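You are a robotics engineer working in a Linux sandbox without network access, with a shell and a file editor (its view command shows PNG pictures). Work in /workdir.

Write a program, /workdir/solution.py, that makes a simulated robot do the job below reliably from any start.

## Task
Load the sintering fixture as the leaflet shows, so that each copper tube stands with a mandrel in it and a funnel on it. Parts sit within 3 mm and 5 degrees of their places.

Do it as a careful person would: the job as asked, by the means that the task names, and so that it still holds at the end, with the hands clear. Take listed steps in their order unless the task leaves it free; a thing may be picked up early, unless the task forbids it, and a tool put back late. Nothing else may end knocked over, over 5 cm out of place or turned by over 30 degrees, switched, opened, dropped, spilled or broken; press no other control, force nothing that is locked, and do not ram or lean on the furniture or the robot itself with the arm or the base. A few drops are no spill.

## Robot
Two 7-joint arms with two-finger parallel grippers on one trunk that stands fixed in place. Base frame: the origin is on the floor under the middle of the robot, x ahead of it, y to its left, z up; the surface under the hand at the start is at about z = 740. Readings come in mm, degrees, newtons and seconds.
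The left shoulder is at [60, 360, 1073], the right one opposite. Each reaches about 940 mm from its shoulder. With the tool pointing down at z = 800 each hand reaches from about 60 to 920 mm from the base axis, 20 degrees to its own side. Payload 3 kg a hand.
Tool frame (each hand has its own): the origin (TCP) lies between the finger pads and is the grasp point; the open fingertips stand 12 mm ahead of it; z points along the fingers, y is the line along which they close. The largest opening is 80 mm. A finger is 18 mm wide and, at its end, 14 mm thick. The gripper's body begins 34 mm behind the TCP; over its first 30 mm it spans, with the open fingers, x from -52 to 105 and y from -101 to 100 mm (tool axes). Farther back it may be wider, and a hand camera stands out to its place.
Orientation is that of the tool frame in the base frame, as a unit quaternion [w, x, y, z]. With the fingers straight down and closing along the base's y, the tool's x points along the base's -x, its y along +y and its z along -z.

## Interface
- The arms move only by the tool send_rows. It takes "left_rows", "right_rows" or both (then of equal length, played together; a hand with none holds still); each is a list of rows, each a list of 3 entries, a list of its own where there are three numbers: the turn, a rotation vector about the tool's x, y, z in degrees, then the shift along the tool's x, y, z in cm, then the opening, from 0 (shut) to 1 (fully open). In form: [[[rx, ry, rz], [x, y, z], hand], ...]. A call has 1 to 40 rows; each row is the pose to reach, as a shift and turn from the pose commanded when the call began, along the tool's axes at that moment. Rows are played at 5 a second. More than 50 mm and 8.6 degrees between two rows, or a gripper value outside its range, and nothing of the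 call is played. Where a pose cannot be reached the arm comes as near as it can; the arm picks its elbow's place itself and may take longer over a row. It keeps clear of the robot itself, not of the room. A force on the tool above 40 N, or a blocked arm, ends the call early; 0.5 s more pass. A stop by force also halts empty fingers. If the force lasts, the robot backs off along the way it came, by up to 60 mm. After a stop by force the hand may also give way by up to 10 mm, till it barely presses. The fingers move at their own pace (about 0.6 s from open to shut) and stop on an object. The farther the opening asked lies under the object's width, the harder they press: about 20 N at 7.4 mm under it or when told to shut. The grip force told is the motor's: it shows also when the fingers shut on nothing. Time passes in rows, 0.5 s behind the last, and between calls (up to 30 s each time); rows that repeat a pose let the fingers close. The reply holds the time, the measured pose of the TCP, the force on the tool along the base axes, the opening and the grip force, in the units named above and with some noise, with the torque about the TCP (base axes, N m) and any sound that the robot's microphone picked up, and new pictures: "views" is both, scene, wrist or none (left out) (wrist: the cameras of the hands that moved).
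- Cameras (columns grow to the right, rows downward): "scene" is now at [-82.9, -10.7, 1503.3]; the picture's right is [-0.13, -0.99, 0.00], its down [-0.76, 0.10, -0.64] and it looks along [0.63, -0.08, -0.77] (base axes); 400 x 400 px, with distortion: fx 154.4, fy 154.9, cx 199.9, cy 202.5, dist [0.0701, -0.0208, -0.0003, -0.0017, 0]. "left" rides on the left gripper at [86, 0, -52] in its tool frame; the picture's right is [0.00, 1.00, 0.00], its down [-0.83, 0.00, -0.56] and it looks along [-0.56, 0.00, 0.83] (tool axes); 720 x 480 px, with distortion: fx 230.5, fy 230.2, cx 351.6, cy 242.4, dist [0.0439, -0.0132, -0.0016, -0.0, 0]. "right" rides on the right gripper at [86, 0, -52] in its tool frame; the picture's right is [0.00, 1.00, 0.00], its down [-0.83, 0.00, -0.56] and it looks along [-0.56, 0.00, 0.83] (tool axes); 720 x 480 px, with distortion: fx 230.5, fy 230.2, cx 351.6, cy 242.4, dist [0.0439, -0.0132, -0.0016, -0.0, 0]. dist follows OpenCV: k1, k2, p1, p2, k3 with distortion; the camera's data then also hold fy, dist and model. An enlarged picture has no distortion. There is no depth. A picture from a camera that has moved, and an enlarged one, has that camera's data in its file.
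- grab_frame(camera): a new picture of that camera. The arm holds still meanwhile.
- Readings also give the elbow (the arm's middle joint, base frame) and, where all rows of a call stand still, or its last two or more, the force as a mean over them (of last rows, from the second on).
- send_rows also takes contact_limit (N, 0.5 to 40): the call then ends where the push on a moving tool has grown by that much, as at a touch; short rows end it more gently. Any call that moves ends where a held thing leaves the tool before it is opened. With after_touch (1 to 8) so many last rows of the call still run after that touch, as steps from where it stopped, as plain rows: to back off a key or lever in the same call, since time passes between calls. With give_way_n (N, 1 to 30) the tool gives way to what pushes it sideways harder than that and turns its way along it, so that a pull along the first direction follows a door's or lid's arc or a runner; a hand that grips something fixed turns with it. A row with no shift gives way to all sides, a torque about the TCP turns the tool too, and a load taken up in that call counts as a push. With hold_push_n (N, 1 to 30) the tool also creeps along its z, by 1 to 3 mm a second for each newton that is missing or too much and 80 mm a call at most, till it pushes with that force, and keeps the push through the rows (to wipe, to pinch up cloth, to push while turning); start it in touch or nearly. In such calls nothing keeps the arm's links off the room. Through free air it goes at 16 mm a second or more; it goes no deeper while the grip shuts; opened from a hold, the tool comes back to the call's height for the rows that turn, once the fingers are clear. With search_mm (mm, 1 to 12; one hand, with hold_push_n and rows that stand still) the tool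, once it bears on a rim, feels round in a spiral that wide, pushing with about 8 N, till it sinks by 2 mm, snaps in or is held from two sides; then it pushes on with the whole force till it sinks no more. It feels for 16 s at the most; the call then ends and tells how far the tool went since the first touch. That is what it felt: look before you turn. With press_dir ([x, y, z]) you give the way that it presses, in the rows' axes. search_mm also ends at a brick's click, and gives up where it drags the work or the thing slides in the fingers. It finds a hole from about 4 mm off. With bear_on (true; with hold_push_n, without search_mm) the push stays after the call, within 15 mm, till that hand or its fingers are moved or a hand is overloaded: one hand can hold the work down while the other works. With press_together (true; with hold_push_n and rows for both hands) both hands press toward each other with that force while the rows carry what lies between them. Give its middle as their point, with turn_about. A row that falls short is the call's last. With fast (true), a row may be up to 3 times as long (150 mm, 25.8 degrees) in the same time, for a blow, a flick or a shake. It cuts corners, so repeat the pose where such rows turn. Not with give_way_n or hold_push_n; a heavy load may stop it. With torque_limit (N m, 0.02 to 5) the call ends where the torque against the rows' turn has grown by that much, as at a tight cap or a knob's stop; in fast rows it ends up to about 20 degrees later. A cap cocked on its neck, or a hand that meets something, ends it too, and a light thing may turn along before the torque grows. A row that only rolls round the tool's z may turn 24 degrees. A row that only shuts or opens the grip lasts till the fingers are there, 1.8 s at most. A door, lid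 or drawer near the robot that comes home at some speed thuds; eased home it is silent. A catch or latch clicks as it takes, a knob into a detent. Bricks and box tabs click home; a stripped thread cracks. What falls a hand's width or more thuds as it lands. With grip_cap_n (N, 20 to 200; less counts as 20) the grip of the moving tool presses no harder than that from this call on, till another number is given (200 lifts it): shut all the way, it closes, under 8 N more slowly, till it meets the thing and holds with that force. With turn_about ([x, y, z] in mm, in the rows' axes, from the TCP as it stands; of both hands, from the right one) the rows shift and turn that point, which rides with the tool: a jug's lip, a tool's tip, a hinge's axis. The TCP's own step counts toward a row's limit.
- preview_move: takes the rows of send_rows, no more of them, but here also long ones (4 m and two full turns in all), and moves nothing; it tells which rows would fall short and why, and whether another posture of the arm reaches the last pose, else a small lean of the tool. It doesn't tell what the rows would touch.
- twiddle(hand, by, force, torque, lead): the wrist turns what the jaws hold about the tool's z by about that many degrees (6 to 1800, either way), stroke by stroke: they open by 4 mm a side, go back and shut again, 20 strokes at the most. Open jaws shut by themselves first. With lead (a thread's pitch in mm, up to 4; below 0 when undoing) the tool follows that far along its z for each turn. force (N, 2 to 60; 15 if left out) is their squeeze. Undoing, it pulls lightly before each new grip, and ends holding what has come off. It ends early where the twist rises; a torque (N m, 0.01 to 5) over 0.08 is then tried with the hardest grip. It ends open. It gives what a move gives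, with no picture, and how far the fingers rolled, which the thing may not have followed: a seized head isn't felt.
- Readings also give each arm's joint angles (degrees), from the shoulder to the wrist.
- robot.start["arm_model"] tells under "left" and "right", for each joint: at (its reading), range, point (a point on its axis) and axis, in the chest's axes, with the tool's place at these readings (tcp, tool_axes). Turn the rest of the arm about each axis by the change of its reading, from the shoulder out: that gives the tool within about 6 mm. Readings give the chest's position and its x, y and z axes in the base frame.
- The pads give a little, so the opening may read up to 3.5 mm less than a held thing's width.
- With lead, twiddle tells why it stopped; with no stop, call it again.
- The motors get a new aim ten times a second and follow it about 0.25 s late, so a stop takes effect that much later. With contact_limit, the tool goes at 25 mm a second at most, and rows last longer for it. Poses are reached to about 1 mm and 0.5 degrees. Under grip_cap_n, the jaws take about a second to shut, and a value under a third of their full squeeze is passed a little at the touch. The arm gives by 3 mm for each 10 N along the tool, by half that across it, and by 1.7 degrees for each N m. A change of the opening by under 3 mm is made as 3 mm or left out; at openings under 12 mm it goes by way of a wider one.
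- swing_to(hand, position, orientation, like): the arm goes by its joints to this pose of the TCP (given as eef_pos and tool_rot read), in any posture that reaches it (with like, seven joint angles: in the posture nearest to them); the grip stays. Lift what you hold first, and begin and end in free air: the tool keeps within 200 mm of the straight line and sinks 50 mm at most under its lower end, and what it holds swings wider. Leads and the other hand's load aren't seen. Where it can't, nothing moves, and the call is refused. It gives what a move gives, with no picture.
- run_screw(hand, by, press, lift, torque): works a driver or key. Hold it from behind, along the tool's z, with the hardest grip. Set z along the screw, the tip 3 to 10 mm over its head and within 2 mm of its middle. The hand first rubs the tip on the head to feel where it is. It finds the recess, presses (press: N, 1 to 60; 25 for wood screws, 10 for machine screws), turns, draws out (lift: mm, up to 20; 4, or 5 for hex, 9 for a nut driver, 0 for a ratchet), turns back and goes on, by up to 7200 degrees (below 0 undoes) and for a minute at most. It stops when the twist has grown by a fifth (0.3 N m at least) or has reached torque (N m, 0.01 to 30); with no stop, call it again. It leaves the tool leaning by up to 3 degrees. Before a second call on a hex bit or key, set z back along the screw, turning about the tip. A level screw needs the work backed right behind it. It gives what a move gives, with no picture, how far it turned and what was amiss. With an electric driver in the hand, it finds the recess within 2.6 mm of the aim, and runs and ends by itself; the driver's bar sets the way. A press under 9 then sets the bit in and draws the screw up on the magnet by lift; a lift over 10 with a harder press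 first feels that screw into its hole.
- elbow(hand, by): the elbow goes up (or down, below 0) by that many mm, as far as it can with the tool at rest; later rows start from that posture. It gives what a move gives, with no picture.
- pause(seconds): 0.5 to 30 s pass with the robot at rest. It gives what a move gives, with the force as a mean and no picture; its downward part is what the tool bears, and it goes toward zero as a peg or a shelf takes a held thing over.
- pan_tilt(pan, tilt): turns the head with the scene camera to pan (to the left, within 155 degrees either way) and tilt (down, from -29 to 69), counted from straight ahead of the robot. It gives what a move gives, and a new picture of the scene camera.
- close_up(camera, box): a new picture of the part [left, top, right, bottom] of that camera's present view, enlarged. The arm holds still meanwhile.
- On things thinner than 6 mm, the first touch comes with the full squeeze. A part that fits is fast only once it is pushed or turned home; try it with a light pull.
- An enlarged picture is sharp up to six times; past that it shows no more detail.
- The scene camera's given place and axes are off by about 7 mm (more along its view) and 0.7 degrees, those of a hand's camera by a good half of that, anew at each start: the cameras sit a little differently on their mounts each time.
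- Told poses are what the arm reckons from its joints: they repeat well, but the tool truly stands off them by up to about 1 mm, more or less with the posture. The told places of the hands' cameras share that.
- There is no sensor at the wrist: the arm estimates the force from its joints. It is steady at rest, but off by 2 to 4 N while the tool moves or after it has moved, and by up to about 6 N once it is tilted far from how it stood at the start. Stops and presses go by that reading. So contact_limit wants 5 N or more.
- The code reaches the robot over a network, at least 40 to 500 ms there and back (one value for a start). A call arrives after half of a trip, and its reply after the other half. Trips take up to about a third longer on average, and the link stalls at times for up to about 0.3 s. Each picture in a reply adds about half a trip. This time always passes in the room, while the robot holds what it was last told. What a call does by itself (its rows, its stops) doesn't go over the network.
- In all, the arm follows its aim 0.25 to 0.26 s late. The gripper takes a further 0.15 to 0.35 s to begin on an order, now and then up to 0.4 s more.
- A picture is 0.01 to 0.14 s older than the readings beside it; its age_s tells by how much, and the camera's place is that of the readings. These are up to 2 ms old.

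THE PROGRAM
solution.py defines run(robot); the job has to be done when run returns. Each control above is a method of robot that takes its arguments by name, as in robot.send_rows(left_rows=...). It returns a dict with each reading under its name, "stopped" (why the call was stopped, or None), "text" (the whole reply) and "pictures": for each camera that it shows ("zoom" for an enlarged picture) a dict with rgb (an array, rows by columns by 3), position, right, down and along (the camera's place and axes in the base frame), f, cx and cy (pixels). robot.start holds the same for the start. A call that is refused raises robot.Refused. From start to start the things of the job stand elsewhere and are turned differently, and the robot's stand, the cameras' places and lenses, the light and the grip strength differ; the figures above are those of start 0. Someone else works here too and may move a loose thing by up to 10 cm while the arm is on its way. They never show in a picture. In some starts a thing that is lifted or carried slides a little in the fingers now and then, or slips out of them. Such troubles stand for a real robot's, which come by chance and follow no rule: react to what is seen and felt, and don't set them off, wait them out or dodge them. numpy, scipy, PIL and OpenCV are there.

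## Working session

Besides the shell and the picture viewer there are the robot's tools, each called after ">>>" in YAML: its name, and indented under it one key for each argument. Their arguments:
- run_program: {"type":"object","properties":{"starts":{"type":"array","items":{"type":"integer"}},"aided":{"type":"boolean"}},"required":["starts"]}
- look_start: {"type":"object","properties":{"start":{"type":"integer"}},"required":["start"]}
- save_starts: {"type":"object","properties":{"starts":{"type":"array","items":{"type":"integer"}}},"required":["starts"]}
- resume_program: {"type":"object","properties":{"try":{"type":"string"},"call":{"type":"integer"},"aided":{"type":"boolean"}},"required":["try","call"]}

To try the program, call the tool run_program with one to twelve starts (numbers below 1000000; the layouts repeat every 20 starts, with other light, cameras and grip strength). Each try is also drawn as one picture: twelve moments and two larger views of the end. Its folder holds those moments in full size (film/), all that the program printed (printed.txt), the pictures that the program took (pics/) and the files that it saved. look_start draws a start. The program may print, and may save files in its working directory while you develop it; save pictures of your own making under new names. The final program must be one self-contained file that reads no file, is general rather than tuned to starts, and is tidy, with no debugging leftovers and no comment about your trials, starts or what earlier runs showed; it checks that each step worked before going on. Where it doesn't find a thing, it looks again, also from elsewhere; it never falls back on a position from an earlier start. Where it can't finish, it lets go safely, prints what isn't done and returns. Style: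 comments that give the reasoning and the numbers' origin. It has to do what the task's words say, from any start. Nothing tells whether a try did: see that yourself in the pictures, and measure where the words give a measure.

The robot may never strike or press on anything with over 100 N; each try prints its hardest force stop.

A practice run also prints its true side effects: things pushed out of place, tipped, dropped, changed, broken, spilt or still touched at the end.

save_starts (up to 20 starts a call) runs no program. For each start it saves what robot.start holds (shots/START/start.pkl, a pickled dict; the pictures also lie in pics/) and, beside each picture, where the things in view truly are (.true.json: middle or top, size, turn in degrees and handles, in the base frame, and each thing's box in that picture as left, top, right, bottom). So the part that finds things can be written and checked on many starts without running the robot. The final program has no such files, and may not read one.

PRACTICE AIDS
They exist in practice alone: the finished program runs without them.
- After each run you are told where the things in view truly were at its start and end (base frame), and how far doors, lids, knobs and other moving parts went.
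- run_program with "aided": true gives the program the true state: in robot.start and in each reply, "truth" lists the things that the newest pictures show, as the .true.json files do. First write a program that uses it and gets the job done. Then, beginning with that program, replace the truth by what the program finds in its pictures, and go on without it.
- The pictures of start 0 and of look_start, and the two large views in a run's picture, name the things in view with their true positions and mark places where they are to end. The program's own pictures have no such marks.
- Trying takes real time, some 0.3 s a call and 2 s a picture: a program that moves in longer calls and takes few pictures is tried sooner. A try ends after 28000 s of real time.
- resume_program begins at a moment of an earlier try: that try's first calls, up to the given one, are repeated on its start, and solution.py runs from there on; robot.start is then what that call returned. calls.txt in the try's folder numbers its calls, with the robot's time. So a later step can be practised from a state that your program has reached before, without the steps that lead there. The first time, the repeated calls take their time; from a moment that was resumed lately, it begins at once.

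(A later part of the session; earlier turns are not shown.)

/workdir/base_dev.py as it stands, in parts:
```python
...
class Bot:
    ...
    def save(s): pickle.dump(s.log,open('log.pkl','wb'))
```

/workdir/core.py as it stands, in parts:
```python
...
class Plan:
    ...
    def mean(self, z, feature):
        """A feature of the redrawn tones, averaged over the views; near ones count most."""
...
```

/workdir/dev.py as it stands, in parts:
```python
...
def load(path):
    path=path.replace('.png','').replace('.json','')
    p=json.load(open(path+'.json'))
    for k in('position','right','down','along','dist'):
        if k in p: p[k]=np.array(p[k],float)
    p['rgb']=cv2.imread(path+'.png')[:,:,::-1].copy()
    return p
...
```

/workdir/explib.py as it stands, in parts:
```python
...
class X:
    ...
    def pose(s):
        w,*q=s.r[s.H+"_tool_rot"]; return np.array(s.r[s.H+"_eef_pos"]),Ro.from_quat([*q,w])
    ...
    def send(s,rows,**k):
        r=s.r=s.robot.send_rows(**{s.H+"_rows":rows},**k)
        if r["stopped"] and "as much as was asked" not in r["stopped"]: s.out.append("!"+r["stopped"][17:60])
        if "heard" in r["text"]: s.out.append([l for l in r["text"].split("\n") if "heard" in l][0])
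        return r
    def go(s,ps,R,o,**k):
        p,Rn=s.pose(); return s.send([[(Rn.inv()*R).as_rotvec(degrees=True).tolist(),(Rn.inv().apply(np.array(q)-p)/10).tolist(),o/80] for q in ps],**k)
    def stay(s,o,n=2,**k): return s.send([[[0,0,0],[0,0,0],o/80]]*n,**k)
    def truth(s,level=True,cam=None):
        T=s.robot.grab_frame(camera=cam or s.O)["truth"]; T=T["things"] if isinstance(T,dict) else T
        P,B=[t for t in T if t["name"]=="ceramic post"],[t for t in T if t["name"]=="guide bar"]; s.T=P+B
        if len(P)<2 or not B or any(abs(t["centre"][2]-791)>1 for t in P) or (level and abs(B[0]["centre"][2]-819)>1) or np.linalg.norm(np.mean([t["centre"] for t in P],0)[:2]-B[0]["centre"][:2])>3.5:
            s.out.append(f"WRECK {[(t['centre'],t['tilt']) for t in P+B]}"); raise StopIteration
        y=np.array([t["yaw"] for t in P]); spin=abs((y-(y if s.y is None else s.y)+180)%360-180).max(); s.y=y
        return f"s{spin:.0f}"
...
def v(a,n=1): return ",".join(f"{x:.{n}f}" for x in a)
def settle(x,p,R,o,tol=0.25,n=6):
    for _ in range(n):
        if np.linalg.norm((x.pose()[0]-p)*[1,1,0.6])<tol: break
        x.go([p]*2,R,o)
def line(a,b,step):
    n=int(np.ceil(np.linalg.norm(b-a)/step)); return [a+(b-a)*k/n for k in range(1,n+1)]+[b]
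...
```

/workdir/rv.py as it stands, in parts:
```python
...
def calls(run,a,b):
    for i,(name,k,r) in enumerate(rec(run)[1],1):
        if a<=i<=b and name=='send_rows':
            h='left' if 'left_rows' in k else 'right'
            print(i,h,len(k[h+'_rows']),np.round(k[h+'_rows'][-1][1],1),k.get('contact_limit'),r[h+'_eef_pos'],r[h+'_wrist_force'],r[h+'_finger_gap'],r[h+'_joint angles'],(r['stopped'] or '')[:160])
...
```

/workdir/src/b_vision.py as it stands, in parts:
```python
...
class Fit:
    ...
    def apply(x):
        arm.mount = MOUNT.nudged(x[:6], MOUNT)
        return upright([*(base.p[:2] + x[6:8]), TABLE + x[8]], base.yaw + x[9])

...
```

```bash
cd /workdir && for r in 059 063 058 065 062; do echo "== $r"; tail -26 runs/${r}_start66/calls.txt | awk '{if(p)printf "%.1f%s ",$2-p,substr($4,1,1); p=$2}'; echo; done; ls runs/059_start66/film
```

```text
== 059
0.3g 1.3s 1.7s 1.4s 2.2s 1.1s 1.4s 1.2s 0.3g 1.3s 1.5s 1.4s 2.1s 1.2s 1.6s 1.2s 0.2g 1.3s 1.4s 1.4s 2.2s 1.2s 1.5s 1.2s 0.3g 
== 063
1.2s 1.7s 1.6s 1.2s 0.3g 1.3s 1.6s 1.4s 2.0s 1.7s 1.3s 1.7s 1.3s 1.2s 0.3g 1.2s 2.1s 1.4s 2.0s 1.7s 1.2s 1.2s 2.1s 1.2s 0.3g 
== 058
2.2s 1.5s 1.4s 0.2g 1.4s 2.1s 1.3s 2.1s 1.6s 1.3s 0.3g 1.3s 1.6s 1.4s 2.1s 1.6s 1.4s 0.3g 1.3s 2.1s 1.3s 2.1s 1.5s 1.4s 0.3g 
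== 065
2.1s 1.3s 1.6s 0.2g 1.4s 2.1s 1.4s 1.9s 1.9s 1.6s 0.3g 1.3s 2.0s 1.4s 2.0s 1.4s 1.5s 0.3g 1.3s 1.6s 1.3s 2.2s 1.5s 1.2s 0.2g 
== 062
1.2p 1.3p 1.3p 1.2p 1.3p 1.3p 1.2p 1.3p 1.3p 2.0s 1.3p 1.2p 1.3p 1.3p 1.3p 1.3p 1.2p 1.3p 1.3p 1.3p 1.2p 1.3p 1.2s 1.7s 0.2g 
00_174s.png
01_183s.png
02_183s.png
03_194s.png
04_194s.png
05_204s.png
06_204s.png
07_217s.png
08_217s.png
09_228s.png
10_228s.png
11_235s.png
```

```bash
cd /workdir && cat > exp27.py <<'EOF'
def run(robot):
    x=X(robot); p0,R0=x.pose(); k=-1; stage="alt"
    def chk():
        s=x.truth()
        if int(s[1:])>2: x.out.append(f"{stage}{k}:{s}")
    try:
        x.truth()
        for k in range(80):
            x.stay(35.0); a=x.r[x.H+'_finger_force']; x.stay(0)
            if k<3: x.out.append(f"{a}/{x.r[x.H+'_finger_force']}")
            if k%4==3: chk(); x.go([p0+3*Z]*2,R0,0); x.go(line(p0+3*Z,p0-6*Z,2.5),R0,0,contact_limit=7)
        stage="rel"; x.stay(40); chk(); stage="nudge"
        for k in range(80):
            x.go([p0+[3.5,0,0]]*2+[p0+[-4.5,0,0]]*2+[p0]*2,R0,40)
            if k%2: chk()
    except StopIteration: pass
    print(stage,k," ".join(x.out)[-600:])
EOF
cat explib.py exp27.py > solution.py
```

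```text
(no output)
```

>>> resume_program:
  try: "048_start66"
  call: 100
  aided: true

```text
start 66: the program ran to its end; ended at 655 s after 343 calls; force stops 0; side effects: none; picture: runs/066_start66/film.png
truly, at the start (base frame, mm): ceramic post middle [463.0, 169.0, 792.0], turned -86.0 degrees; ceramic post middle [466.0, 125.0, 792.0], turned -86.0 degrees; guide bar middle [498.0, -24.0, 746.0], turned 36.0 degrees; swaged tube middle [728.0, 242.0, 801.0], turned -86.0 degrees; swaged tube middle [731.0, 198.0, 801.0], turned -86.0 degrees; swaged tube middle [734.0, 155.0, 801.0], turned -86.0 degrees; steel mandrel middle [703.0, -318.0, 813.0], turned -64.0 degrees; steel mandrel middle [722.0, -357.0, 813.0], turned -64.0 degrees; steel mandrel middle [742.0, -397.0, 813.0], turned -64.0 degrees; powder funnel middle [738.0, 40.0, 765.0], turned 111.0 degrees; powder funnel middle [507.0, -149.0, 765.0], turned -18.0 degrees; powder funnel middle [627.0, -315.0, 765.0], turned -177.0 degrees; tube stand middle [731.0, 198.0, 755.0], turned -86.0 degrees; post stand middle [465.0, 147.0, 755.0], turned -86.0 degrees; mandrel stand middle [722.0, -357.0, 755.0], turned -64.0 degrees
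truly, at the end (base frame, mm): ceramic post middle [660.0, -145.0, 791.0], turned -122.0 degrees; ceramic post middle [660.0, 45.0, 791.0], turned -89.0 degrees; guide bar middle [659.0, -50.0, 819.0], turned 90.0 degrees; swaged tube middle [728.0, 242.0, 801.0], turned -86.0 degrees; swaged tube middle [731.0, 198.0, 801.0], turned -86.0 degrees; swaged tube middle [734.0, 155.0, 801.0], turned -86.0 degrees; steel mandrel middle [703.0, -318.0, 813.0], turned -64.0 degrees; steel mandrel middle [722.0, -357.0, 813.0], turned -64.0 degrees; powder funnel middle [738.0, 40.0, 765.0], turned 111.0 degrees; powder funnel middle [507.0, -149.0, 765.0], turned -18.0 degrees; powder funnel middle [627.0, -315.0, 765.0], turned -177.0 degrees; tube stand middle [731.0, 198.0, 755.0], turned -86.0 degrees; sintering leaflet middle [925.0, 52.0, 873.0], turned -77.0 degrees; post stand middle [464.0, 147.0, 755.0], turned -86.0 degrees; mandrel stand middle [722.0, -357.0, 755.0], turned -64.0 degrees
nudge 79 21.5/34.3 21.2/34.5 21.6/34.7
```

```bash
cd /workdir && cat > exp28.py <<'EOF'
def bar(x):
    T=x.robot.grab_frame(camera=x.H)["truth"]; T=T["things"] if isinstance(T,dict) else T
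    b=[t for t in T if t["name"]=="guide bar"][0]; return np.array([*b["centre"],b["yaw"]])
def run(robot):
    x=X(robot); p0,R0=x.pose(); rng=np.random.default_rng(1)
    up=p0+30*Z; t=np.array([545,0,p0[2]-73]); tu=np.array([545,0,up[2]])
    x.go([p0+10*Z,up]+line(up,tu,45)+line(tu,t+8*Z,35),R0,0); last=np.array([544,-1,746,90.])
    for k in range(100):
        h=rng.uniform(0.5,3); x.go([t+h*Z-[0,np.clip(last[1],-1,1),0]]*2,R0,0)
        x.stay(50); b=bar(x)
        if abs(b-last).max()>2: x.out.append(f"{k}:{b-last}")
        last=b
        if len(x.out)>5: break
        x.go([t]*2,R0,50); x.stay(0)
    print(k," ".join(x.out))
EOF
cat explib.py exp28.py > solution.py
```

```text
(no output)
```

>>> resume_program:
  try: "048_start66"
  call: 100
  aided: true

```text
start 66: the program ran to its end; ended at 434 s after 209 calls; force stops 0; side effects: none; picture: runs/067_start66/film.png
truly, at the start (base frame, mm): ceramic post middle [463.0, 169.0, 792.0], turned -86.0 degrees; ceramic post middle [466.0, 125.0, 792.0], turned -86.0 degrees; guide bar middle [498.0, -24.0, 746.0], turned 36.0 degrees; swaged tube middle [728.0, 242.0, 801.0], turned -86.0 degrees; swaged tube middle [731.0, 198.0, 801.0], turned -86.0 degrees; swaged tube middle [734.0, 155.0, 801.0], turned -86.0 degrees; steel mandrel middle [703.0, -318.0, 813.0], turned -64.0 degrees; steel mandrel middle [722.0, -357.0, 813.0], turned -64.0 degrees; steel mandrel middle [742.0, -397.0, 813.0], turned -64.0 degrees; powder funnel middle [738.0, 40.0, 765.0], turned 111.0 degrees; powder funnel middle [507.0, -149.0, 765.0], turned -18.0 degrees; powder funnel middle [627.0, -315.0, 765.0], turned -177.0 degrees; tube stand middle [731.0, 198.0, 755.0], turned -86.0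 degrees; post stand middle [465.0, 147.0, 755.0], turned -86.0 degrees; mandrel stand middle [722.0, -357.0, 755.0], turned -64.0 degrees
truly, at the end (base frame, mm): ceramic post middle [660.0, -145.0, 791.0], turned -116.0 degrees; ceramic post middle [660.0, 45.0, 791.0], turned -85.0 degrees; guide bar middle [545.0, 0.0, 746.0], turned 90.0 degrees; swaged tube middle [728.0, 242.0, 801.0], turned -86.0 degrees; swaged tube middle [731.0, 198.0, 801.0], turned -86.0 degrees; swaged tube middle [734.0, 155.0, 801.0], turned -86.0 degrees; steel mandrel middle [703.0, -318.0, 813.0], turned -64.0 degrees; powder funnel middle [738.0, 40.0, 765.0], turned 111.0 degrees; powder funnel middle [507.0, -149.0, 765.0], turned -18.0 degrees; powder funnel middle [627.0, -315.0, 765.0], turned -177.0 degrees; post stand middle [464.0, 147.0, 755.0], turned -86.0 degrees; tube stand middle [731.0, 198.0, 755.0], turned -86.0 degrees; sintering leaflet middle [925.0, 52.0, 873.0], turned -77.0 degrees; mandrel stand middle [722.0, -357.0, 755.0], turned -64.0 degrees
41 8:[-7.  1.  0.  0.] 9:[ 6. -1.  0.  0.] 25:[6. 1. 0. 0.] 26:[-7.  0.  0.  0.] 40:[-6.  0.  0. -1.] 41:[6. 2. 0. 1.]
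```

```bash
cd /workdir && cat > exp29.py <<'EOF'
def bar(x):
    T=x.robot.grab_frame(camera=x.H)["truth"]; T=T["things"] if isinstance(T,dict) else T
    b=[t for t in T if t["name"]=="guide bar"][0]; return np.array([*b["centre"],b["yaw"]])
def run(robot):
    x=X(robot); p0,R0=x.pose(); rng=np.random.default_rng(SEED)
    up=p0+30*Z; t=np.array([545,5,p0[2]-73]); tu=np.array([545,5,up[2]])
    x.go([p0+10*Z,up]+line(up,tu,45)+line(tu,t+1*Z,35),R0,0); x.stay(50); b=bar(x)
    down=Ro.from_quat([0.70711,-0.70711,0,0]); sign=np.sign((down.inv()*R0).as_rotvec()[1])
    res={c:[0,[]] for c in C}
    try:
      for rep in range(REPS):
        for c in C:
            pitch,off,z,ease=c; R=down*Ro.from_rotvec([0,-sign*pitch,0],degrees=True)
            p,Rn=x.pose(); g=np.array([545,b[1]+off,z]); n=int((Rn.inv()*R).magnitude()*57.3/8)+1
            x.send([[((Rn.inv()*R).as_rotvec(degrees=True)*k/n).tolist(),(Rn.inv().apply(g+3*Z-p)/10*k/n).tolist(),60/80] for k in range(1,n+1)])
            for k in range(PER):
                g=np.array([545,b[1]+off,z]); x.go([g]*2,R,50); x.stay(0)
                h=rng.uniform(0.5,3); x.go([g+h*Z-[0,np.clip(b[1]-5,-2,2),0]]*2,R,0)
                if ease: x.stay(ease)
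                x.stay(50); b=bar(x); res[c][0]+=1
                if abs(b[0]-544.5)>2.6 or abs(b[3]-90)>2.5: res[c][1].append(f"{b[0]-544.5:.0f}/{b[3]-90:.0f}")
                if abs(b[0]-544.5)>9 or abs(b[3]-90)>12 or abs(b[1]-5)>25: raise StopIteration
    except StopIteration: print("lost",b)
    for c in C: print(c,res[c][0],len(res[c][1])," ".join(res[c][1][:10]))
    print(" ".join(x.out)[-200:])
EOF
(echo "SEED=2;REPS=4;PER=20;C=[(-12,0,755.8,0),(0,0,754.8,0),(0,24,754.8,0),(0,0,753.3,0),(0,0,759,0),(-12,24,755.8,0)]"; cat explib.py exp29.py) > solution.py
```

```text
(no output)
```

>>> resume_program:
  try: "048_start66"
  call: 100
  aided: true

```text
start 66: the program ran to its end; ended at 3203 s after 2427 calls; force stops 1, the hardest at 40 N; side effects: none; picture: runs/068_start66/film.png
truly, at the start (base frame, mm): ceramic post middle [463.0, 169.0, 792.0], turned -86.0 degrees; ceramic post middle [466.0, 125.0, 792.0], turned -86.0 degrees; guide bar middle [498.0, -24.0, 746.0], turned 36.0 degrees; swaged tube middle [728.0, 242.0, 801.0], turned -86.0 degrees; swaged tube middle [731.0, 198.0, 801.0], turned -86.0 degrees; swaged tube middle [734.0, 155.0, 801.0], turned -86.0 degrees; steel mandrel middle [703.0, -318.0, 813.0], turned -64.0 degrees; steel mandrel middle [722.0, -357.0, 813.0], turned -64.0 degrees; steel mandrel middle [742.0, -397.0, 813.0], turned -64.0 degrees; powder funnel middle [738.0, 40.0, 765.0], turned 111.0 degrees; powder funnel middle [507.0, -149.0, 765.0], turned -18.0 degrees; powder funnel middle [627.0, -315.0, 765.0], turned -177.0 degrees; tube stand middle [731.0, 198.0, 755.0], turned -86.0 degrees; post stand middle [465.0, 147.0, 755.0], turned -86.0 degrees; mandrel stand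 middle [722.0, -357.0, 755.0], turned -64.0 degrees
truly, at the end (base frame, mm): ceramic post middle [660.0, -145.0, 791.0], turned -116.0 degrees; ceramic post middle [660.0, 45.0, 791.0], turned -85.0 degrees; guide bar middle [544.0, 5.0, 746.0], turned 90.0 degrees; swaged tube middle [728.0, 242.0, 801.0], turned -86.0 degrees; swaged tube middle [731.0, 198.0, 801.0], turned -86.0 degrees; swaged tube middle [734.0, 155.0, 801.0], turned -86.0 degrees; powder funnel middle [738.0, 40.0, 765.0], turned 111.0 degrees; powder funnel middle [507.0, -149.0, 765.0], turned -18.0 degrees; powder funnel middle [627.0, -315.0, 765.0], turned -177.0 degrees; post stand middle [464.0, 147.0, 755.0], turned -86.0 degrees; tube stand middle [731.0, 198.0, 755.0], turned -86.0 degrees; sintering leaflet middle [925.0, 52.0, 873.0], turned -77.0 degrees; mandrel stand middle [722.0, -357.0, 755.0], turned -64.0 degrees
(-12, 0, 755.8, 0) 80 0 
(0, 0, 754.8, 0) 80 0 
(0, 24, 754.8, 0) 80 0 
(0, 0, 753.3, 0) 80 0 
(0, 0, 759, 0) 80 0 
(-12, 24, 755.8, 0) 80 0 
! (right hand): the force on the tool passed
```

```bash
cd /workdir && cat > exp30.py <<'EOF'
def bar(x):
    T=x.robot.grab_frame(camera=x.H)["truth"]; T=T["things"] if isinstance(T,dict) else T
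    b=[t for t in T if t["name"]=="guide bar"][0]; return np.array([*b["centre"],b["yaw"]])
def run(robot):
    x=X(robot); p0,R0=x.pose(); rng=np.random.default_rng(3)
    up=p0+30*Z; t=np.array([545,0,p0[2]-73]); tu=np.array([545,0,up[2]])
    x.go([p0+10*Z,up]+line(up,tu,45)+line(tu,t+8*Z,35),R0,0); b=np.array([544,-1,746,90.]); rows=[]; pg=t
    for k in range(220):
        h=rng.uniform(0.5,3); x.go([t+h*Z-[0,np.clip(b[1],-1,1),0]]*2,R0,0); p,R=x.pose(); g=x.gap; sq=x.r[x.H+"_finger_force"]
        x.stay(50); before=b; b=bar(x); ev=abs(b[0]-544.5)>2.6 or abs(b[3]-90)>2.5
        rows.append([k,ev,x.r["clock"],*(p-t),*(pg-t),*(R0.inv()*R).as_rotvec(degrees=True),g,sq,*before,*b])
        if ev: print(k,x.r["clock"],"rel",v(p-t),"grip",v(pg-t),g,sq,before,b)
        if abs(b[0]-544.5)>9 or abs(b[3]-90)>12: break
        x.go([t]*2,R0,50); x.stay(0); pg=x.pose()[0]
    np.save("rows.npy",np.array(rows,float)); print(k," ".join(x.out))
EOF
cat explib.py exp30.py > solution.py
```

```text
(no output)
```

>>> resume_program:
  try: "048_start66"
  call: 100
  aided: true

```text
start 66: the program ran to its end; ended at 1535 s after 1101 calls; force stops 1, the hardest at 40 N; side effects: sin bar is still touched; picture: runs/069_start66/film.png
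truly, at the start (base frame, mm): ceramic post middle [463.0, 169.0, 792.0], turned -86.0 degrees; ceramic post middle [466.0, 125.0, 792.0], turned -86.0 degrees; guide bar middle [498.0, -24.0, 746.0], turned 36.0 degrees; swaged tube middle [728.0, 242.0, 801.0], turned -86.0 degrees; swaged tube middle [731.0, 198.0, 801.0], turned -86.0 degrees; swaged tube middle [734.0, 155.0, 801.0], turned -86.0 degrees; steel mandrel middle [703.0, -318.0, 813.0], turned -64.0 degrees; steel mandrel middle [722.0, -357.0, 813.0], turned -64.0 degrees; steel mandrel middle [742.0, -397.0, 813.0], turned -64.0 degrees; powder funnel middle [738.0, 40.0, 765.0], turned 111.0 degrees; powder funnel middle [507.0, -149.0, 765.0], turned -18.0 degrees; powder funnel middle [627.0, -315.0, 765.0], turned -177.0 degrees; tube stand middle [731.0, 198.0, 755.0], turned -86.0 degrees; post stand middle [465.0, 147.0, 755.0], turned -86.0 degrees; mandrel stand middle [722.0, -357.0, 755.0], turned -64.0 degrees
truly, at the end (base frame, mm): ceramic post middle [660.0, -145.0, 791.0], turned -116.0 degrees; ceramic post middle [660.0, 45.0, 791.0], turned -85.0 degrees; guide bar middle [544.0, -1.0, 746.0], turned 90.0 degrees; swaged tube middle [728.0, 242.0, 801.0], turned -86.0 degrees; swaged tube middle [731.0, 198.0, 801.0], turned -86.0 degrees; swaged tube middle [734.0, 155.0, 801.0], turned -86.0 degrees; steel mandrel middle [703.0, -318.0, 813.0], turned -64.0 degrees; powder funnel middle [738.0, 40.0, 765.0], turned 111.0 degrees; powder funnel middle [507.0, -149.0, 765.0], turned -18.0 degrees; powder funnel middle [627.0, -315.0, 765.0], turned -177.0 degrees; post stand middle [464.0, 147.0, 755.0], turned -86.0 degrees; tube stand middle [731.0, 198.0, 755.0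], turned -86.0 degrees; sintering leaflet middle [925.0, 52.0, 873.0], turned -77.0 degrees; mandrel stand middle [722.0, -357.0, 755.0], turned -64.0 degrees
3 200.5 rel 0.2,1.4,1.0 grip -0.5,0.3,0.5 35.8 34.8 [545.  -2. 746.  90.] [550.  -1. 746.  90.]
89 731.9 rel 0.1,0.1,0.7 grip 0.0,0.1,-0.3 35.8 34.6 [545.   0. 746.  91.] [540.   0. 746.  90.]
183 1309.0 rel 0.4,-0.2,2.2 grip -0.5,0.6,-0.5 35.8 34.7 [545.   0. 746.  90.] [538.  -2. 746.  90.]
200 1414.4 rel 0.7,0.9,2.4 grip -0.3,-0.3,-0.5 35.7 35.0 [544.  -1. 746.  90.] [551.   1. 746.  91.]
207 1458.2 rel -0.3,0.7,1.2 grip -0.4,-0.1,-0.5 35.8 34.9 [544.  -1. 746.  90.] [551.   0. 746.  90.]
219 1531.8 rel 0.1,-0.1,1.0 grip 0.2,0.9,-0.6 35.8 35.0 [544.   0. 746.  89.] [549.  -1. 746.  90.]
219 !(right hand): the force on the tool passed
```

```bash
cd /workdir && python - <<'EOF'
import glob,pickle,numpy as np
from scipy.spatial.transform import Rotation as Ro
np.set_printoptions(precision=2,suppress=True,linewidth=170)
for f in sorted(glob.glob('runs/*/rec.pkl')):
    run=f.split('/')[1]
    if run not in ('018_start21','020_start34','020_start38','034_start14','035_start42','048_start66','015_start12','015_start9','015_start15','013_start13'): continue
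    try: st,calls,_=pickle.load(open(f,'rb'))
    except Exception: continue
    for i,(name,k,r) in enumerate(calls,1):
        if name!='send_rows' or i<2: continue
        h='left' if 'left_rows' in k else 'right'; pr=calls[i-2][2]
        if h+'_finger_gap' in pr and 34.5<pr[h+'_finger_gap']<37 and pr[h+'_finger_force']>5 and r[h+'_finger_force']<2 and 815<pr[h+'_eef_pos'][2]<840:
            w,x,y,z=pr[h+'_tool_rot']; R=Ro.from_quat([x,y,z,w]).as_matrix()
            print(run,h,round(np.degrees(np.arctan2(-R[2,0],-R[2,2])),1),pr[h+'_eef_pos'],r['stopped']); break
r=np.load('runs/069_start66/rows.npy')
print('grip mean/sd',r[:,6:9].mean(0),r[:,6:9].std(0))
print('rot mean/sd',r[:,9:12].mean(0),r[:,9:12].std(0))
print(r[r[:,1]>0][:,[0,3,4,5,6,7,8,9,10,11]])
for lo,hi in ((-2,-0.45),(-0.45,-0.2),(-0.2,0.2),(0.2,2)):
    m=(r[:,8]>lo)&(r[:,8]<=hi); print(lo,hi,m.sum(),r[m,1].sum())
EOF
grep -n "BARS" src/e_plan.py; sed -n 1,130p src/e_plan.py
```

```text
015_start12 left 4.1 [710.7, -1.2, 831.2] None
015_start15 right 3.9 [760.8, -50.7, 830.7] None
015_start9 right -0.2 [710.6, -51.0, 829.9] None
018_start21 left 0.0 [710.6, 49.4, 826.1] None
020_start34 left -11.7 [611.0, -50.3, 827.0] None
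020_start38 right -0.1 [710.4, -48.3, 825.1] None
034_start14 left -12.5 [610.5, -51.3, 829.2] None
035_start42 right -24.1 [660.2, -131.6, 827.9] None
048_start66 right -12.4 [661.0, -49.0, 829.1] None
grip mean/sd [-0.09 -0.02  0.04] [0.35 0.36 0.38]
rot mean/sd [ 0.   -0.   -0.01] [0.17 0.14 0.17]
[[  3.     0.2    1.4    1.    -0.5    0.3    0.5   -0.16  -0.16  -0.02]
 [ 89.     0.1    0.1    0.7    0.     0.1   -0.3    0.     0.     0.  ]
 [183.     0.4   -0.2    2.2   -0.5    0.6   -0.5   -0.08   0.08  -0.01]
 [200.     0.7    0.9    2.4   -0.3   -0.3   -0.5    0.05   0.    -0.48]
 [207.    -0.3    0.7    1.2   -0.4   -0.1   -0.5    0.02   0.    -0.16]
 [219.     0.1   -0.1    1.     0.2    0.9   -0.6    0.01   0.17  -0.08]]
-2 -0.45 25 4.0
-0.45 -0.2 29 1.0
-0.2 0.2 85 0.0
0.2 2 81 1.0
47:KIT = POSTS, BARS, TUBES, MANDRELS, FUNNELS = (
161:    if kind is BARS:
189:    if part.kind is BARS:

# ------------------------------------------------------------------ the kit and the room round it

class Kind:
    """One kind of part. It is gripped `hold` above its underside, where it is `width` wide.
    Its seats lie at `xs` along the base; going down, its underside meets the fixture at
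    the height `entry` and comes to rest at `rest`. Some kinds wait in a stand, in holes
    44 mm apart whose floor is `floor` above the table."""

    def __init__(self, name, shape, colour, width, hold, xs, entry, rest, stand=None, floor=0):
        self.name, self.shape, self.colour, self.width, self.hold = name, shape, colour, width, hold
        self.xs, self.entry, self.rest, self.stand = xs, entry, rest, stand
        self.holes = [Pose((44 * (k - (len(xs) - 1) / 2), 0, floor)) for k in range(len(xs))]
        self.opening = width + 14  # 7 mm of play for each finger
        self.rise = max(shape.height + 20, 75)  # the lift that takes it over its like

    def evidence(self, views, found, among):
        """How surely a fit shows a part of this kind: its support, less if the colour is wrong."""
        core = found.pose.out(self.shape.skin * [0.5, 0.5, 0.8] + 0.1 * self.shape.height * UP)
        tint = np.concatenate([view.shows(self.colour, core, among) for view in views])
        return found.support * min(1, 0.3 + tint.sum() / max(len(tint), 1))

    def stands_at(self, views, pose, among):
        return self.evidence(views, fit_seated(views, self.shape, pose, among), among)

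    def guesses(self, plan, fallen):
        """Poses that a loose part of this kind might have; on its side or head only if it has fallen."""
        shape = self.shape
        if shape is BAR:
            return plan.rectangles(BAR.size, black, 4)
        if shape is FUNNEL:
            poses = [upright(p) for p in plan.blobs((12, 24, 36, 48), blue, 6)]
            if fallen:
                poses += [shape.end_for_end(pose) for pose in poses]
                places = plan.blobs((8, 16, 24), blue, 6)
                poses += [shape.lying(p, pointing) for p in places for pointing in range(0, 360, 45)]
            return poses
        if not fallen:
            return []
        # From above, a rod's thickest stretch is a narrow rectangle.
        places = plan.rectangles((np.ptp(shape.thickest), 2 * shape.radius, shape.radius), self.colour, 6)
        return [shape.lying(pose.p, pose.yaw + flip) for pose in places for flip in (0, 180)]


# In the leaflet's order. Each part is held as high as the pads allow, so that the fingers
# stay above its neighbours; the bar so low that the fingertips just miss the table.
KIT = POSTS, BARS, TUBES, MANDRELS, FUNNELS = (
    Kind("post", POST, colourless, 18, 57, POST_X, 28, 10, SHORT_STAND, 12),
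    Kind("guide bar", BAR, black, 36, 13.5, (0.0,), 91, 73),
    Kind("tube", TUBE, copper, 12, 97, TUBE_X, 85, 8, LONG_STAND, 6),
    Kind("mandrel", MANDREL, colourless, 7, 120, TUBE_X, 118, 16.5, LONG_STAND, 6),
    Kind("funnel", FUNNEL, blue, 34, 46, TUBE_X, 151.5, 85))

# The hand above its fingers, as boxes in the tool frame, measured with the other hand's
# camera: the body in three steps, the box on one side, the camera on the other, the
# camera's stalk, and the wrist.
BODY = np.array([((-23, -94, -44), (23, 94, -34)), ((-23, -102, -60), (23, 102, -44)),
                 ((-33, -105, -150), (33, 105, -60)), ((-53, -20, -90), (-22, 20, -44)),
                 ((70, -20, -86), (108, 20, -44)), ((30, -12, -105), (80, 12, -56)),
                 ((-65, -65, -270), (65, 65, -110))], float)


class Hand:
    """A hand as a shape that stands in another camera's sight."""

    def __init__(self, gap):
        self.boxes = np.vstack([finger_boxes(gap + 1), BODY])

    def hides(self, eye, points):
        if length(eye - MOUNT.p) < 50:  # its own camera's views allow for it by themselves
            return np.zeros(len(points), bool)
        return np.any([pierced(box, eye, points) for box in self.boxes], axis=0)


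class Thing:
    """Something in the room; its pose is None while it isn't known."""

    def __init__(self, shape, pose=None):
        self.shape, self.pose = shape, pose

    @property
    def skin(self):
        return self.pose.out(self.shape.skin)


class Part(Thing):
    def __init__(self, kind, pose, hole=None, seat=None):
        super().__init__(kind.shape, pose)
        self.kind = kind
        self.hole = hole  # its pose in its stand, while it waits there
        self.seat = seat  # its place along the base, once it sits there
        self.grip = None  # its pose in the tool's frame, while it is held


def distance(boxes, points):
    """The least distance of the points from the boxes."""
    if not len(points):
        return np.inf
    outside = np.maximum(np.maximum(boxes[:, :1] - points, points - boxes[:, 1:]), 0)
    return float(np.sqrt((outside ** 2).sum(-1).min()))


def near(cloud, p, radius):
    return cloud[np.hypot(*(cloud[:, :2] - p[:2]).T) < radius]


def clearance(stance, gap, cloud):
    """How far the hand is from the cloud and the table. The fingertips may come right down
    to the table, whose height is known well; a touch stops them there."""
    fingers = finger_boxes(gap)
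    down = -stance.R[2]
    tips, body = (stance.p[2] - TABLE - (boxes * down).max(1).sum(1).max() for boxes in (fingers, BODY))
    return min(distance(np.vstack([fingers, BODY]), stance.into(cloud)), body, np.inf if tips > -2 else 0)


def effort(arm, stance, gap, cloud, rise):
    """The cost of working in a stance, and `rise` above it; infinite if it is out of
    reach or too tight. What has failed once is next tried from another side."""
    strain = max(arm.strain(stance), arm.strain(stance.moved(rise * UP)))
    if strain > 0.9:
        return np.inf
    room = clearance(stance, gap, cloud)
    if room < 1.5:
        return np.inf
    askance = abs(stance.heading - bearing(stance.p - arm.shoulder))
    failures = sum(length(s.p - stance.p) < 25 and abs(s.heading - stance.heading) < 25 for s in arm.failed)
    tight = 3 * max(1 - room / 16, 0) ** 2 + 2 * max(4 - room, 0)
    return 3 * max(strain + 0.3, 0) ** 2 + tight + abs(stance.pitch) / 24 + askance / 300 + failures
```

```bash
cd /workdir && cat > exp31.py <<'EOF'
def bar(r):
    T=r["truth"]; T=T["things"] if isinstance(T,dict) else T
    b=[t for t in T if t["name"]=="guide bar"][0]; return np.array([*b["centre"],b["yaw"]])
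def run(robot):
    x=X(robot); p0,R0=x.pose(); rng=np.random.default_rng(SEED); rows=[]
    up=p0+30*Z; t=np.array([545,5,p0[2]-73]); tu=np.array([545,5,up[2]])
    x.go([p0+10*Z,up]+line(up,tu,45)+line(tu,t+1*Z,35),R0,0); b=bar(x.stay(50,views="wrist"))
    down=Ro.from_quat([0.70711,-0.70711,0,0]); sign=np.sign((down.inv()*R0).as_rotvec()[1])
    try:
      for rep in range(REPS):
        for pitch,(z0,z1),(o0,o1) in C:
            R=down*Ro.from_rotvec([0,-sign*pitch,0],degrees=True)
            p,Rn=x.pose(); g=np.array([545,b[1],762.]); n=int((Rn.inv()*R).magnitude()*57.3/8)+2
            x.send([[((Rn.inv()*R).as_rotvec(degrees=True)*k/n).tolist(),(Rn.inv().apply(g-p)/10*k/n).tolist(),60/80] for k in range(1,n+1)])
            for k in range(PER):
                off,z,h=rng.uniform(o0,o1),rng.uniform(z0,z1),rng.uniform(0.5,2.5)
                g=np.array([545,b[1]+off,z]); u=g+h*Z-[0,np.clip(b[1]-5,-2,2),0]; p,Rn=x.pose()
                row=lambda q,o:[(Rn.inv()*R).as_rotvec(degrees=True).tolist(),(Rn.inv().apply(q-p)/10).tolist(),o/80]
                r=x.send([row(g+Z,50),row(g,50),row(g,50),row(g,0),row(g,0),row(u,0),row(u,0),row(u,0),row(u,50),row(u,50)],views="wrist")
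                if r["stopped"]: r=x.stay(50,views="wrist"); stop=1
                else: stop=0
                e=x.pose()[0]-u; b=bar(r); ev=abs(b[0]-544.5-e[0])>3 or abs(b[3]-90)>3
                rows.append([pitch,off+e[1],z+e[2],h,ev,stop,b[0]-544.5,b[3]-90])
                if abs(b[0]-544.5)>10 or abs(b[3]-90)>14 or abs(b[1]-5)>25: raise StopIteration
            np.save("rows.npy",np.array(rows,float))
    except StopIteration: print("lost",b)
    rows=np.array(rows,float); np.save("rows.npy",rows); print(len(rows),rows[:,4].sum(),rows[:,5].sum())
EOF
(echo "SEED=4;REPS=13;PER=50;C=[(-12,(754.2,757),(-6,34)),(0,(752.8,757),(-6,34))]"; cat explib.py exp31.py) > solution.py
```

```text
(no output)
```

>>> resume_program:
  try: "048_start66"
  call: 100
  aided: true

```text
start 66: the program ran to its end; ended at 5057 s after 1335 calls; force stops 8, the hardest at 40 N; side effects: none; picture: runs/070_start66/film.png
truly, at the start (base frame, mm): ceramic post middle [463.0, 169.0, 792.0], turned -86.0 degrees; ceramic post middle [466.0, 125.0, 792.0], turned -86.0 degrees; guide bar middle [498.0, -24.0, 746.0], turned 36.0 degrees; swaged tube middle [728.0, 242.0, 801.0], turned -86.0 degrees; swaged tube middle [731.0, 198.0, 801.0], turned -86.0 degrees; swaged tube middle [734.0, 155.0, 801.0], turned -86.0 degrees; steel mandrel middle [703.0, -318.0, 813.0], turned -64.0 degrees; steel mandrel middle [722.0, -357.0, 813.0], turned -64.0 degrees; steel mandrel middle [742.0, -397.0, 813.0], turned -64.0 degrees; powder funnel middle [738.0, 40.0, 765.0], turned 111.0 degrees; powder funnel middle [507.0, -149.0, 765.0], turned -18.0 degrees; powder funnel middle [627.0, -315.0, 765.0], turned -177.0 degrees; tube stand middle [731.0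, 198.0, 755.0], turned -86.0 degrees; post stand middle [465.0, 147.0, 755.0], turned -86.0 degrees; mandrel stand middle [722.0, -357.0, 755.0], turned -64.0 degrees
truly, at the end (base frame, mm): ceramic post middle [660.0, -145.0, 791.0], turned -116.0 degrees; ceramic post middle [660.0, 45.0, 791.0], turned -85.0 degrees; guide bar middle [544.0, 5.0, 746.0], turned 90.0 degrees; swaged tube middle [728.0, 242.0, 801.0], turned -86.0 degrees; swaged tube middle [731.0, 198.0, 801.0], turned -86.0 degrees; swaged tube middle [734.0, 155.0, 801.0], turned -86.0 degrees; steel mandrel middle [703.0, -318.0, 813.0], turned -64.0 degrees; powder funnel middle [738.0, 40.0, 765.0], turned 111.0 degrees; powder funnel middle [507.0, -149.0, 765.0], turned -18.0 degrees; powder funnel middle [627.0, -315.0, 765.0], turned -177.0 degrees; post stand middle [464.0, 147.0, 755.0], turned -86.0 degrees; tube stand middle [731.0, 198.0, 755.0], turned -86.0 degrees; sintering leaflet middle [925.0, 52.0, 873.0], turned -77.0 degrees; mandrel stand middle [722.0, -357.0, 755.0], turned -64.0 degrees
1300 3.0 7.0
```

```bash
cd /workdir && python - <<'EOF'
import numpy as np
np.set_printoptions(precision=2,suppress=True,linewidth=170)
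r=np.load('runs/070_start66/rows.npy')
i=np.nonzero((r[:,4]>0)|(r[:,5]>0))[0]
print(np.c_[i,r[i]])
print(np.histogram(r[:,6],np.arange(-8,9))[0], np.histogram(r[:,7],np.arange(-4.5,5))[0])
for p in (-12,0):
    m=r[:,0]==p; print(p,np.histogram(r[m,1],[-8,-3,3,8,15,25,40])[0])
EOF
```

```text
[[ 145.    -12.      0.1   754.95    2.35    1.      0.     -5.5     0.  ]
 [ 315.    -12.      1.4   754.8     1.7     1.      0.      3.5     0.  ]
 [ 318.    -12.     31.3   754.33    1.17    0.      1.      0.5     0.  ]
 [ 416.    -12.     13.9   753.81    1.49    0.      1.     -0.5     0.  ]
 [ 566.      0.     23.6   752.37    1.53    0.      1.     -0.5     0.  ]
 [ 664.      0.     26.3   751.83    2.17    0.      1.     -0.5     0.  ]
 [ 903.    -12.      0.7   754.6     0.9     1.      0.      7.5     0.  ]
 [ 923.    -12.     14.2   753.45    1.95    0.      1.     -0.5     0.  ]
 [ 941.    -12.     18.3   753.98    1.42    0.      1.     -0.5     0.  ]
 [1128.    -12.     28.1   754.35    1.15    0.      1.     -0.5     0.  ]]
[   0    0    1    0    0    0   23 1001  272    1    0    1    0    0    0    1] [   0    0    0   50 1239   11    0    0    0]
-12 [ 38 103  72 124 154 159]
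0 [ 54  84  71 117 181 143]
```

```bash
cd /workdir && sed -n 130,221p src/e_plan.py; cat src/z_dev.py | sed -n 1,66p; grep -n "def fit_held" -A42 src/*.py | cut -d- -f3- | cut -c1-150; cat build.sh
```

```text
def squared(grip):
    """A part's pose in the tool once the pads have centred it and squared it up."""
    axis = unit(grip.R[:, 2] * [1, 0, 1])
    return Pose(grip.p * [1, 0, 1], np.column_stack([np.cross([0, 1, 0], axis), [0, 1, 0], axis]))


class Way:
    """A way to pick a part up, and what it costs."""

    def __init__(self, cost=np.inf, arm=None, part=None, stance=None, width=0.0, opening=0.0):
        self.cost, self.arm, self.part, self.stance = cost, arm, part, stance
        self.width, self.opening = width, opening

    def __lt__(self, other):
        return self.cost < other.cost


def headings(shape, pose):
    """The headings at which the fingers close across a part."""
    pointing = course(shape, pose)
    return np.arange(0, 360, 15) if pointing is None else pointing + np.array([0, 180])


def holds(part):
    """Points of a part at which it may be gripped, as (cost, point, width, opening).

    Beside a tall neighbour the bar may be taken off its middle, or with wide fingers from
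    aside: closing slides it over. A fallen rod may be taken anywhere on its thickest
    stretch, and a fallen funnel by its neck, so far from the rim that the fingers miss that."""
    kind, shape = part.kind, part.shape
    if kind is BARS:
        return [((along / 22) ** 2 + abs(aside) / 12, [along, aside, kind.hold], kind.width,
                 max(kind.opening, kind.width + 2 * abs(aside) + 8))
                for along, aside in grid([0, -18, 18, -32, 32], [0, -4, 4, -8, 8, -13, 13, -18, 18])]
    if part.pose.tilt < 20:
        heights = [kind.hold]
    elif kind is FUNNELS:
        heights = [kind.hold, 21] if lies(part.pose) else [15]
    else:
        heights = spaced(kind.hold, shape.thickest[0] + 10, 25)
    return [((kind.hold - z) / 40, z * UP, 2 * shape.radius_at(z), kind.opening) for z in heights]


def grips(arm, part, pitch):
    """Ways to grip the part at this pitch. Leaning dips a corner of the 18 mm wide fingertip."""
    lowest = TABLE + 1.2 + 12 * np.cos(np.radians(pitch)) + 9 * abs(np.sin(np.radians(pitch)))
    for (cost, hold, *jaws), heading in itertools.product(holds(part), headings(part.shape, part.pose)):
        point = part.pose.out(hold)
        point[2] = max(point[2], lowest)
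        yield Way(cost, arm, part, Stance(point, arm.unwrapped(heading, point), pitch), *jaws)


def placing_stance(part, grip, goal, heading):
    """The stance near that heading which brings the part, held so, to the goal. Near the
    table the hand can't lean far. A funnel on its head falls over from a lean of 35 degrees,
    so it may be let go up to 50 degrees short of lying."""
    held, wanted = (bearing(-axis[[2, 0]]) for axis in (grip.R[:, 2], goal.R[:, 2] @ Stance(goal.p, heading).R))
    stance = Stance(goal.p, heading, wrap(held - wanted))
    if part.kind is BARS:
        stance = Stance(goal.p, heading + wrap(goal.yaw - (stance @ grip).yaw, 180), stance.pitch)
    lean = np.clip(stance.pitch, -39, 24)
    if lies(goal) and 0 < abs(stance.pitch - lean) < 50:
        stance, top = Stance(goal.p, heading, lean), part.shape.height * UP
        load = stance @ grip
        return stance.moved([*(goal.out(top) - load.out(top))[:2], TABLE - load.out(part.shape.skin)[:, 2].min()])
    return stance.moved(-stance.R @ grip.p)


def best_placing(arm, part, grip, goal, cloud, heading):
    """The cheapest way to set the part down, coming from that heading: (cost, stance).
    Leaning far from the camera's side would put the fingers before the camera's view of it."""
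    stances = [placing_stance(part, grip, goal, arm.unwrapped(h, goal.p)) for h in headings(part.shape, goal)]
    cloud = near(cloud, goal.p, 300)
    return min(((effort(arm, s, part.kind.opening, cloud, part.kind.rise) + abs(s.heading - heading) / 400
                 if -40 < s.pitch < 70 else np.inf, s) for s in stances), key=lambda option: option[0])


def best_way(arms, part, goal, cloud):
    """The cheapest way to bring a part to a goal in one grip. A part that lies is stood up
    by leaning the hand one way to take it and the other way to set it down."""
    best, around = Way(), near(cloud, part.pose.p, 330)
    for pitch, arm in itertools.product((0, 12, -12, 24, -24, 36, -36, 48, -48), arms):
        ways = [way for way in grips(arm, part, pitch) if way.cost + abs(pitch) / 24 < best.cost]
        for way in ways:
            way.cost += effort(arm, way.stance, way.opening, around, part.kind.rise)
        for way in sorted(ways)[:1 if course(part.shape, part.pose) is None else 3]:
            if way < best:
                grip = squared(way.stance.inverse() @ part.pose)
                way.cost += best_placing(arm, part, grip, goal, cloud, way.stance.heading)[0]
                best = min(best, way)
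    return best

import pickle, os, traceback  #DEV
_LOG, _TAGS, _N = [], [], [0, 0.0]  #DEV
def log(*a, tag=None, side=None):  #DEV
    def f(x):  #DEV
        if isinstance(x, np.ndarray): return "[" + " ".join(f"{v:.1f}" for v in x) + "]"  #DEV
        return f"{x:.2f}" if isinstance(x, (float, np.floating)) else str(x)  #DEV
    _LOG.append(f"{_N[0]:3d} {_N[1]:5.0f} " + " ".join(f(x) for x in a))  #DEV
    if tag: _TAGS.append(dict(line=_LOG[-1], n=tag[0].lens.get("n"), arm=tag[0].arm.name, gap=tag[0].gap, mount=(tag[0].arm.mount.p, tag[0].arm.mount.R), bias=tag[0].arm.bias, tone=tag[0].arm.table_tone, pose=(tag[1].pose.p, tag[1].pose.R), uv=np.vstack([t.uv for t in tag[1].traces])))  #DEV
    if side: _TAGS[-1]["side"] = dict(n=side.lens.get("n"), arm=side.arm.name, gap=side.gap, mount=(side.arm.mount.p, side.arm.mount.R), bias=side.arm.bias, tone=side.arm.table_tone, told=(side.told.p, side.told.R), uv=tag[1].traces[-1].uv); _TAGS[-1]["uv"] = tag[1].traces[1].uv  #DEV
class _Rec:  #DEV
    def __init__(s, r): s.r, s.start, s.Refused, s.calls = r, r.start, r.Refused, []  #DEV
    def __getattr__(s, name):  #DEV
        def call(**k):  #DEV
            rep = getattr(s.r, name)(**k); _N[0] += 1; _N[1] = rep.get("clock", _N[1])  #DEV
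            for p in (rep.get("pictures") or {}).values(): p["n"] = _N[0]  #DEV
            s.calls.append((name, k, {**rep, "pictures": {c: {a: b for a, b in p.items() if a != "rgb"} for c, p in (rep.get("pictures") or {}).items()}}))  #DEV
            return rep  #DEV
        return call  #DEV
_run = run  #DEV
def run(robot):  #DEV
    rec = _Rec(robot)  #DEV
    try: _run(rec)  #DEV
    except Exception: print(traceback.format_exc()[-900:])  #DEV
    open("log.txt", "w").write("\n".join(_LOG) + "\n"); pickle.dump((rec.start, rec.calls, _TAGS), open("rec.pkl", "wb"))  #DEV
MODE = "MODE_NONE"  #DEV
_RNG = np.random.default_rng()  #DEV
def inject_grip(arm, part):  #DEV
    if "SLIDE" not in MODE or "PIN" in MODE and part.kind is not POSTS: return lambda g: g  #DEV
    most = {POSTS: 13, BARS: 5, TUBES: 20, MANDRELS: 21, FUNNELS: 10}[part.kind]  #DEV
    up, swing = _RNG.uniform(20, 28) if "PIN" in MODE and part.kind is POSTS else _RNG.uniform(0.15, 1) * most, _RNG.choice([0, 0, 1]) * _RNG.uniform(-6, 6)  #DEV
    before = arm.stance  #DEV
    after = Stance(before.p + up * UP, before.heading, before.pitch + swing); arm.go(after, pace=8)  #DEV
    def off(g):  #DEV
        arm.gap = 18 if "PIN" in MODE else arm.gap; log("  inject", up, swing, g.p, turn_of(g.R)); return squared(before.inverse() @ after @ g)  #DEV
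    return off  #DEV
_DROPPED = set()  #DEV
def inject_drop(job, arm, part, goal):  #DEV
    if "DROP" not in MODE or part.kind.name[0] not in MODE or (part.kind in _DROPPED and not (part.kind is FUNNELS and part.pose.tilt < 20 and len(job.empty_seats(FUNNELS)) == 1 and 1 not in _DROPPED and not _DROPPED.add(1))) or (part.kind is FUNNELS and goal.p[2] < 800) or (part.kind.stand and _RNG.random() < 0.4 and job.waiting(part.kind)): return  #DEV
    _DROPPED.add(part.kind); s = arm.stance; cloud = job.cloud()  #DEV
    if not part.kind.stand:  #DEV
        with contextlib.suppress(FellShort): arm.go(Stance(s.p + 10 * UP, s.heading + _RNG.uniform(-10, 10), s.pitch + _RNG.choice([-1, 1]) * (_RNG.uniform(20, 45) if part.kind is FUNNELS else 8)))  #DEV
    elif "EDGE" in MODE: arm.go(Stance(s.p + 6 * circle(12)[_RNG.integers(12)], s.heading, s.pitch + _RNG.uniform(-6, 6)))  #DEV
    else:  #DEV
        for _ in range(300):  #DEV
            p = s.p + np.r_[_RNG.normal(0, 120, 2), 0]; p[2] = TABLE + part.kind.hold * 0.85 + 12  #DEV
            t = Stance(p, arm.unwrapped(_RNG.uniform(-180, 180), p), _RNG.choice([-32, 32])); c = middle(part.shape, t @ part.grip)  #DEV
            if effort(arm, t, 50, cloud, 100) < 4 and job.vacant(c - [80, 0, 0]) and not len(near(cloud, c, 75)): break  #DEV
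        job.travel(arm, t)  #DEV
    log("DROP", part.kind.name, arm.tool.p, arm.tool.p - s.p); arm.grip(part.kind.width + 12); raise Slipped  #DEV
_survey = Job.survey  #DEV
def _inv(job, fallen=True):  #DEV
    _survey(job, fallen); L = [p for p in job.loose(FUNNELS) if lies(p.pose)]  #DEV
    if "INV" not in MODE or not L or 2 in _DROPPED: return  #DEV
    part = L[0]; cloud = job.cloud(part); opts = []  #DEV
    for arm in job.arms:  #DEV
        for w in grips(arm, part, 24):  #DEV
            g = squared(w.stance.inverse() @ part.pose); c = effort(arm, w.stance, 48, cloud, 75)  #DEV
            for spot in job.free_spots(part, 55)[:4]:  #DEV
                for h in range(0, 360, 45):  #DEV
                    t = Stance(spot.p, arm.unwrapped(h, spot.p), -50); t = t.moved((TABLE + 1 - (t @ g).out(FUNNEL.skin)[:, 2].min()) * UP)  #DEV
                    if (t @ g).tilt > 140: opts.append((c + effort(arm, t, 48, cloud, 75), w, t))  #DEV
    c, w, t = min(opts, key=lambda o: o[0]); log("DROP invert", c)  #DEV
    if c < np.inf and job.pick(w):  #DEV
        _DROPPED.add(2); job.travel(w.arm, t.moved(50 * UP)); w.arm.go(t, pace=3, touch=7); job.release(w.arm, 48, 930); job.lost_at = t.p; _survey(job)  #DEV
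Job.survey = _inv  #DEV
src/b_vision.py:268:def fit_held(own, side, shape, grip, swing, among):
    """A held part's pose in the tool, and the fit. The hand's own views were taken a little
    apart, so what lies behind the part can't pass for its ends in both. Even so they hardly
    tell a slide from a swing; the other hand's view from the side does. The part may have
    swung on the pads, or slid till the fingertips hold its very end (34 mm, for a post); that
    has to fit clearly better."""
    tool = own[-1].tool
    views = [view.as_from(own[-1].told) for view in own] + [side]
    about = upright(tool.p, bearing(tool.R[:, 1]) - 90)
    firm = fit(views, shape, tool @ grip, (0,) * 6, (0.7, 0.6, 0.7, 0.3, 0.6, 0.3), about, among)
    slid = fit(views, shape, tool @ grip, (2, 0, 34, 0, swing, 0), (1.5, 1, 14, 0.3, swing / 2, 0.3), about, among, 6)
    found = slid if slid.merit > firm.merit + 0.03 else firm
    log("  hand", "SLID" if found is slid else "", about.into(firm.pose.p) - about.into((tool @ grip).p), firm.support, about.into(slid.pose.p) - abou
    return tool.inverse() @ found.pose, found


def calibrate(arm, views, base):
    """Corrects the camera's mount (told to some 4 mm and 0.4 degrees) from views of the
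    clamped base under several turns of the tool; returns the base's pose."""
    traces = []
    for view in views:
        found = fit([view], BASE, base, (14, 14, 0, 0, 0, 2.5), (9, 9, 4, 0.7, 0.7, 2))
        if found.support > 0.5:
            traces += found.traces
    if len(traces) < 4:
        return None
    spread = np.array([4, 4, 4, 0.5, 0.5, 0.5, 20, 20, 1, 5])

    def apply(x):
        arm.mount = MOUNT.nudged(x[:6], MOUNT)
        return upright([*(base.p[:2] + x[6:8]), TABLE + x[8]], base.yaw + x[9])

    def residuals(x):
        pose = apply(x)
        errors = np.concatenate([t.misfit(pose) * np.sqrt(t.agree) for t in traces])
        return np.r_[np.arcsinh(errors / 0.4) * 0.4, x / spread]

    x = least_squares(residuals, np.zeros(10)).x
    for _ in range(2):
        traces = [Trace(t.view, BASE, apply(x), ALONE).snap(3) for t in traces]
        x = least_squares(residuals, x).x
    return apply(x)

#!/bin/sh
cd /workdir; cat src/[a-z]_*.py > core.py
if [ "$1" = final ]; then grep -v '#DEV$' core.py | sed -e :a -e '/^\n*$/{$d;N;ba' -e '}' > solution.py; else sed "s/MODE_NONE/$1/" core.py > solution.py; fi
python -c "import ast;ast.parse(open('/workdir/solution.py').read())"
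```

```bash
cd /workdir && cat > exp32.py <<'EOF'
def run(robot):
    x=X(robot); p0,R0=x.pose(); k=-1
    try:
        x.truth()
        # the first grip is the risky one, so it is changed on the table
        up=p0+35*Z; t=np.array([545,0,p0[2]-73.]); tu=np.array([545,0,up[2]])
        x.go(line(p0,up,8)+line(up,tu,20)+line(tu,t+8*Z,20),R0,0)
        x.go(line(t+8*Z,t-6*Z,2.5),R0,0,contact_limit=7); t1=x.pose()[0]; x.stay(50)
        d=np.array([0,12.,0]); x.go([t1+d]*2,R0,50); settle(x,t1+d,R0,50); x.stay(0)
        x.go(line(t1+d,tu+d,15)+line(tu+d,up+d,20),R0,0); settle(x,up+d,R0,0)
        x.go(line(up+d,p0+d-6*Z,2.5),R0,0,contact_limit=7)
        for k in range(150):
            x.stay(50); s=x.truth()
            if int(s[1:])>4: x.out.append(f"{k}:{s}")
            g=p0+[-0.5,12 if k%2 else -12,-0.4]; x.go([g]*3,R0,50); x.stay(0); g=g-[0,0.5,0]
            x.go([g+3*Z,g+6*Z,g+6*Z],R0,0)
            x.go(line(g+6*Z,g-6*Z,2.5),R0,0,contact_limit=7)
    except StopIteration: pass
    print("cycles",k+1," ".join(x.out)[-400:])
EOF
cat explib.py exp32.py > solution.py
```

```text
(no output)
```

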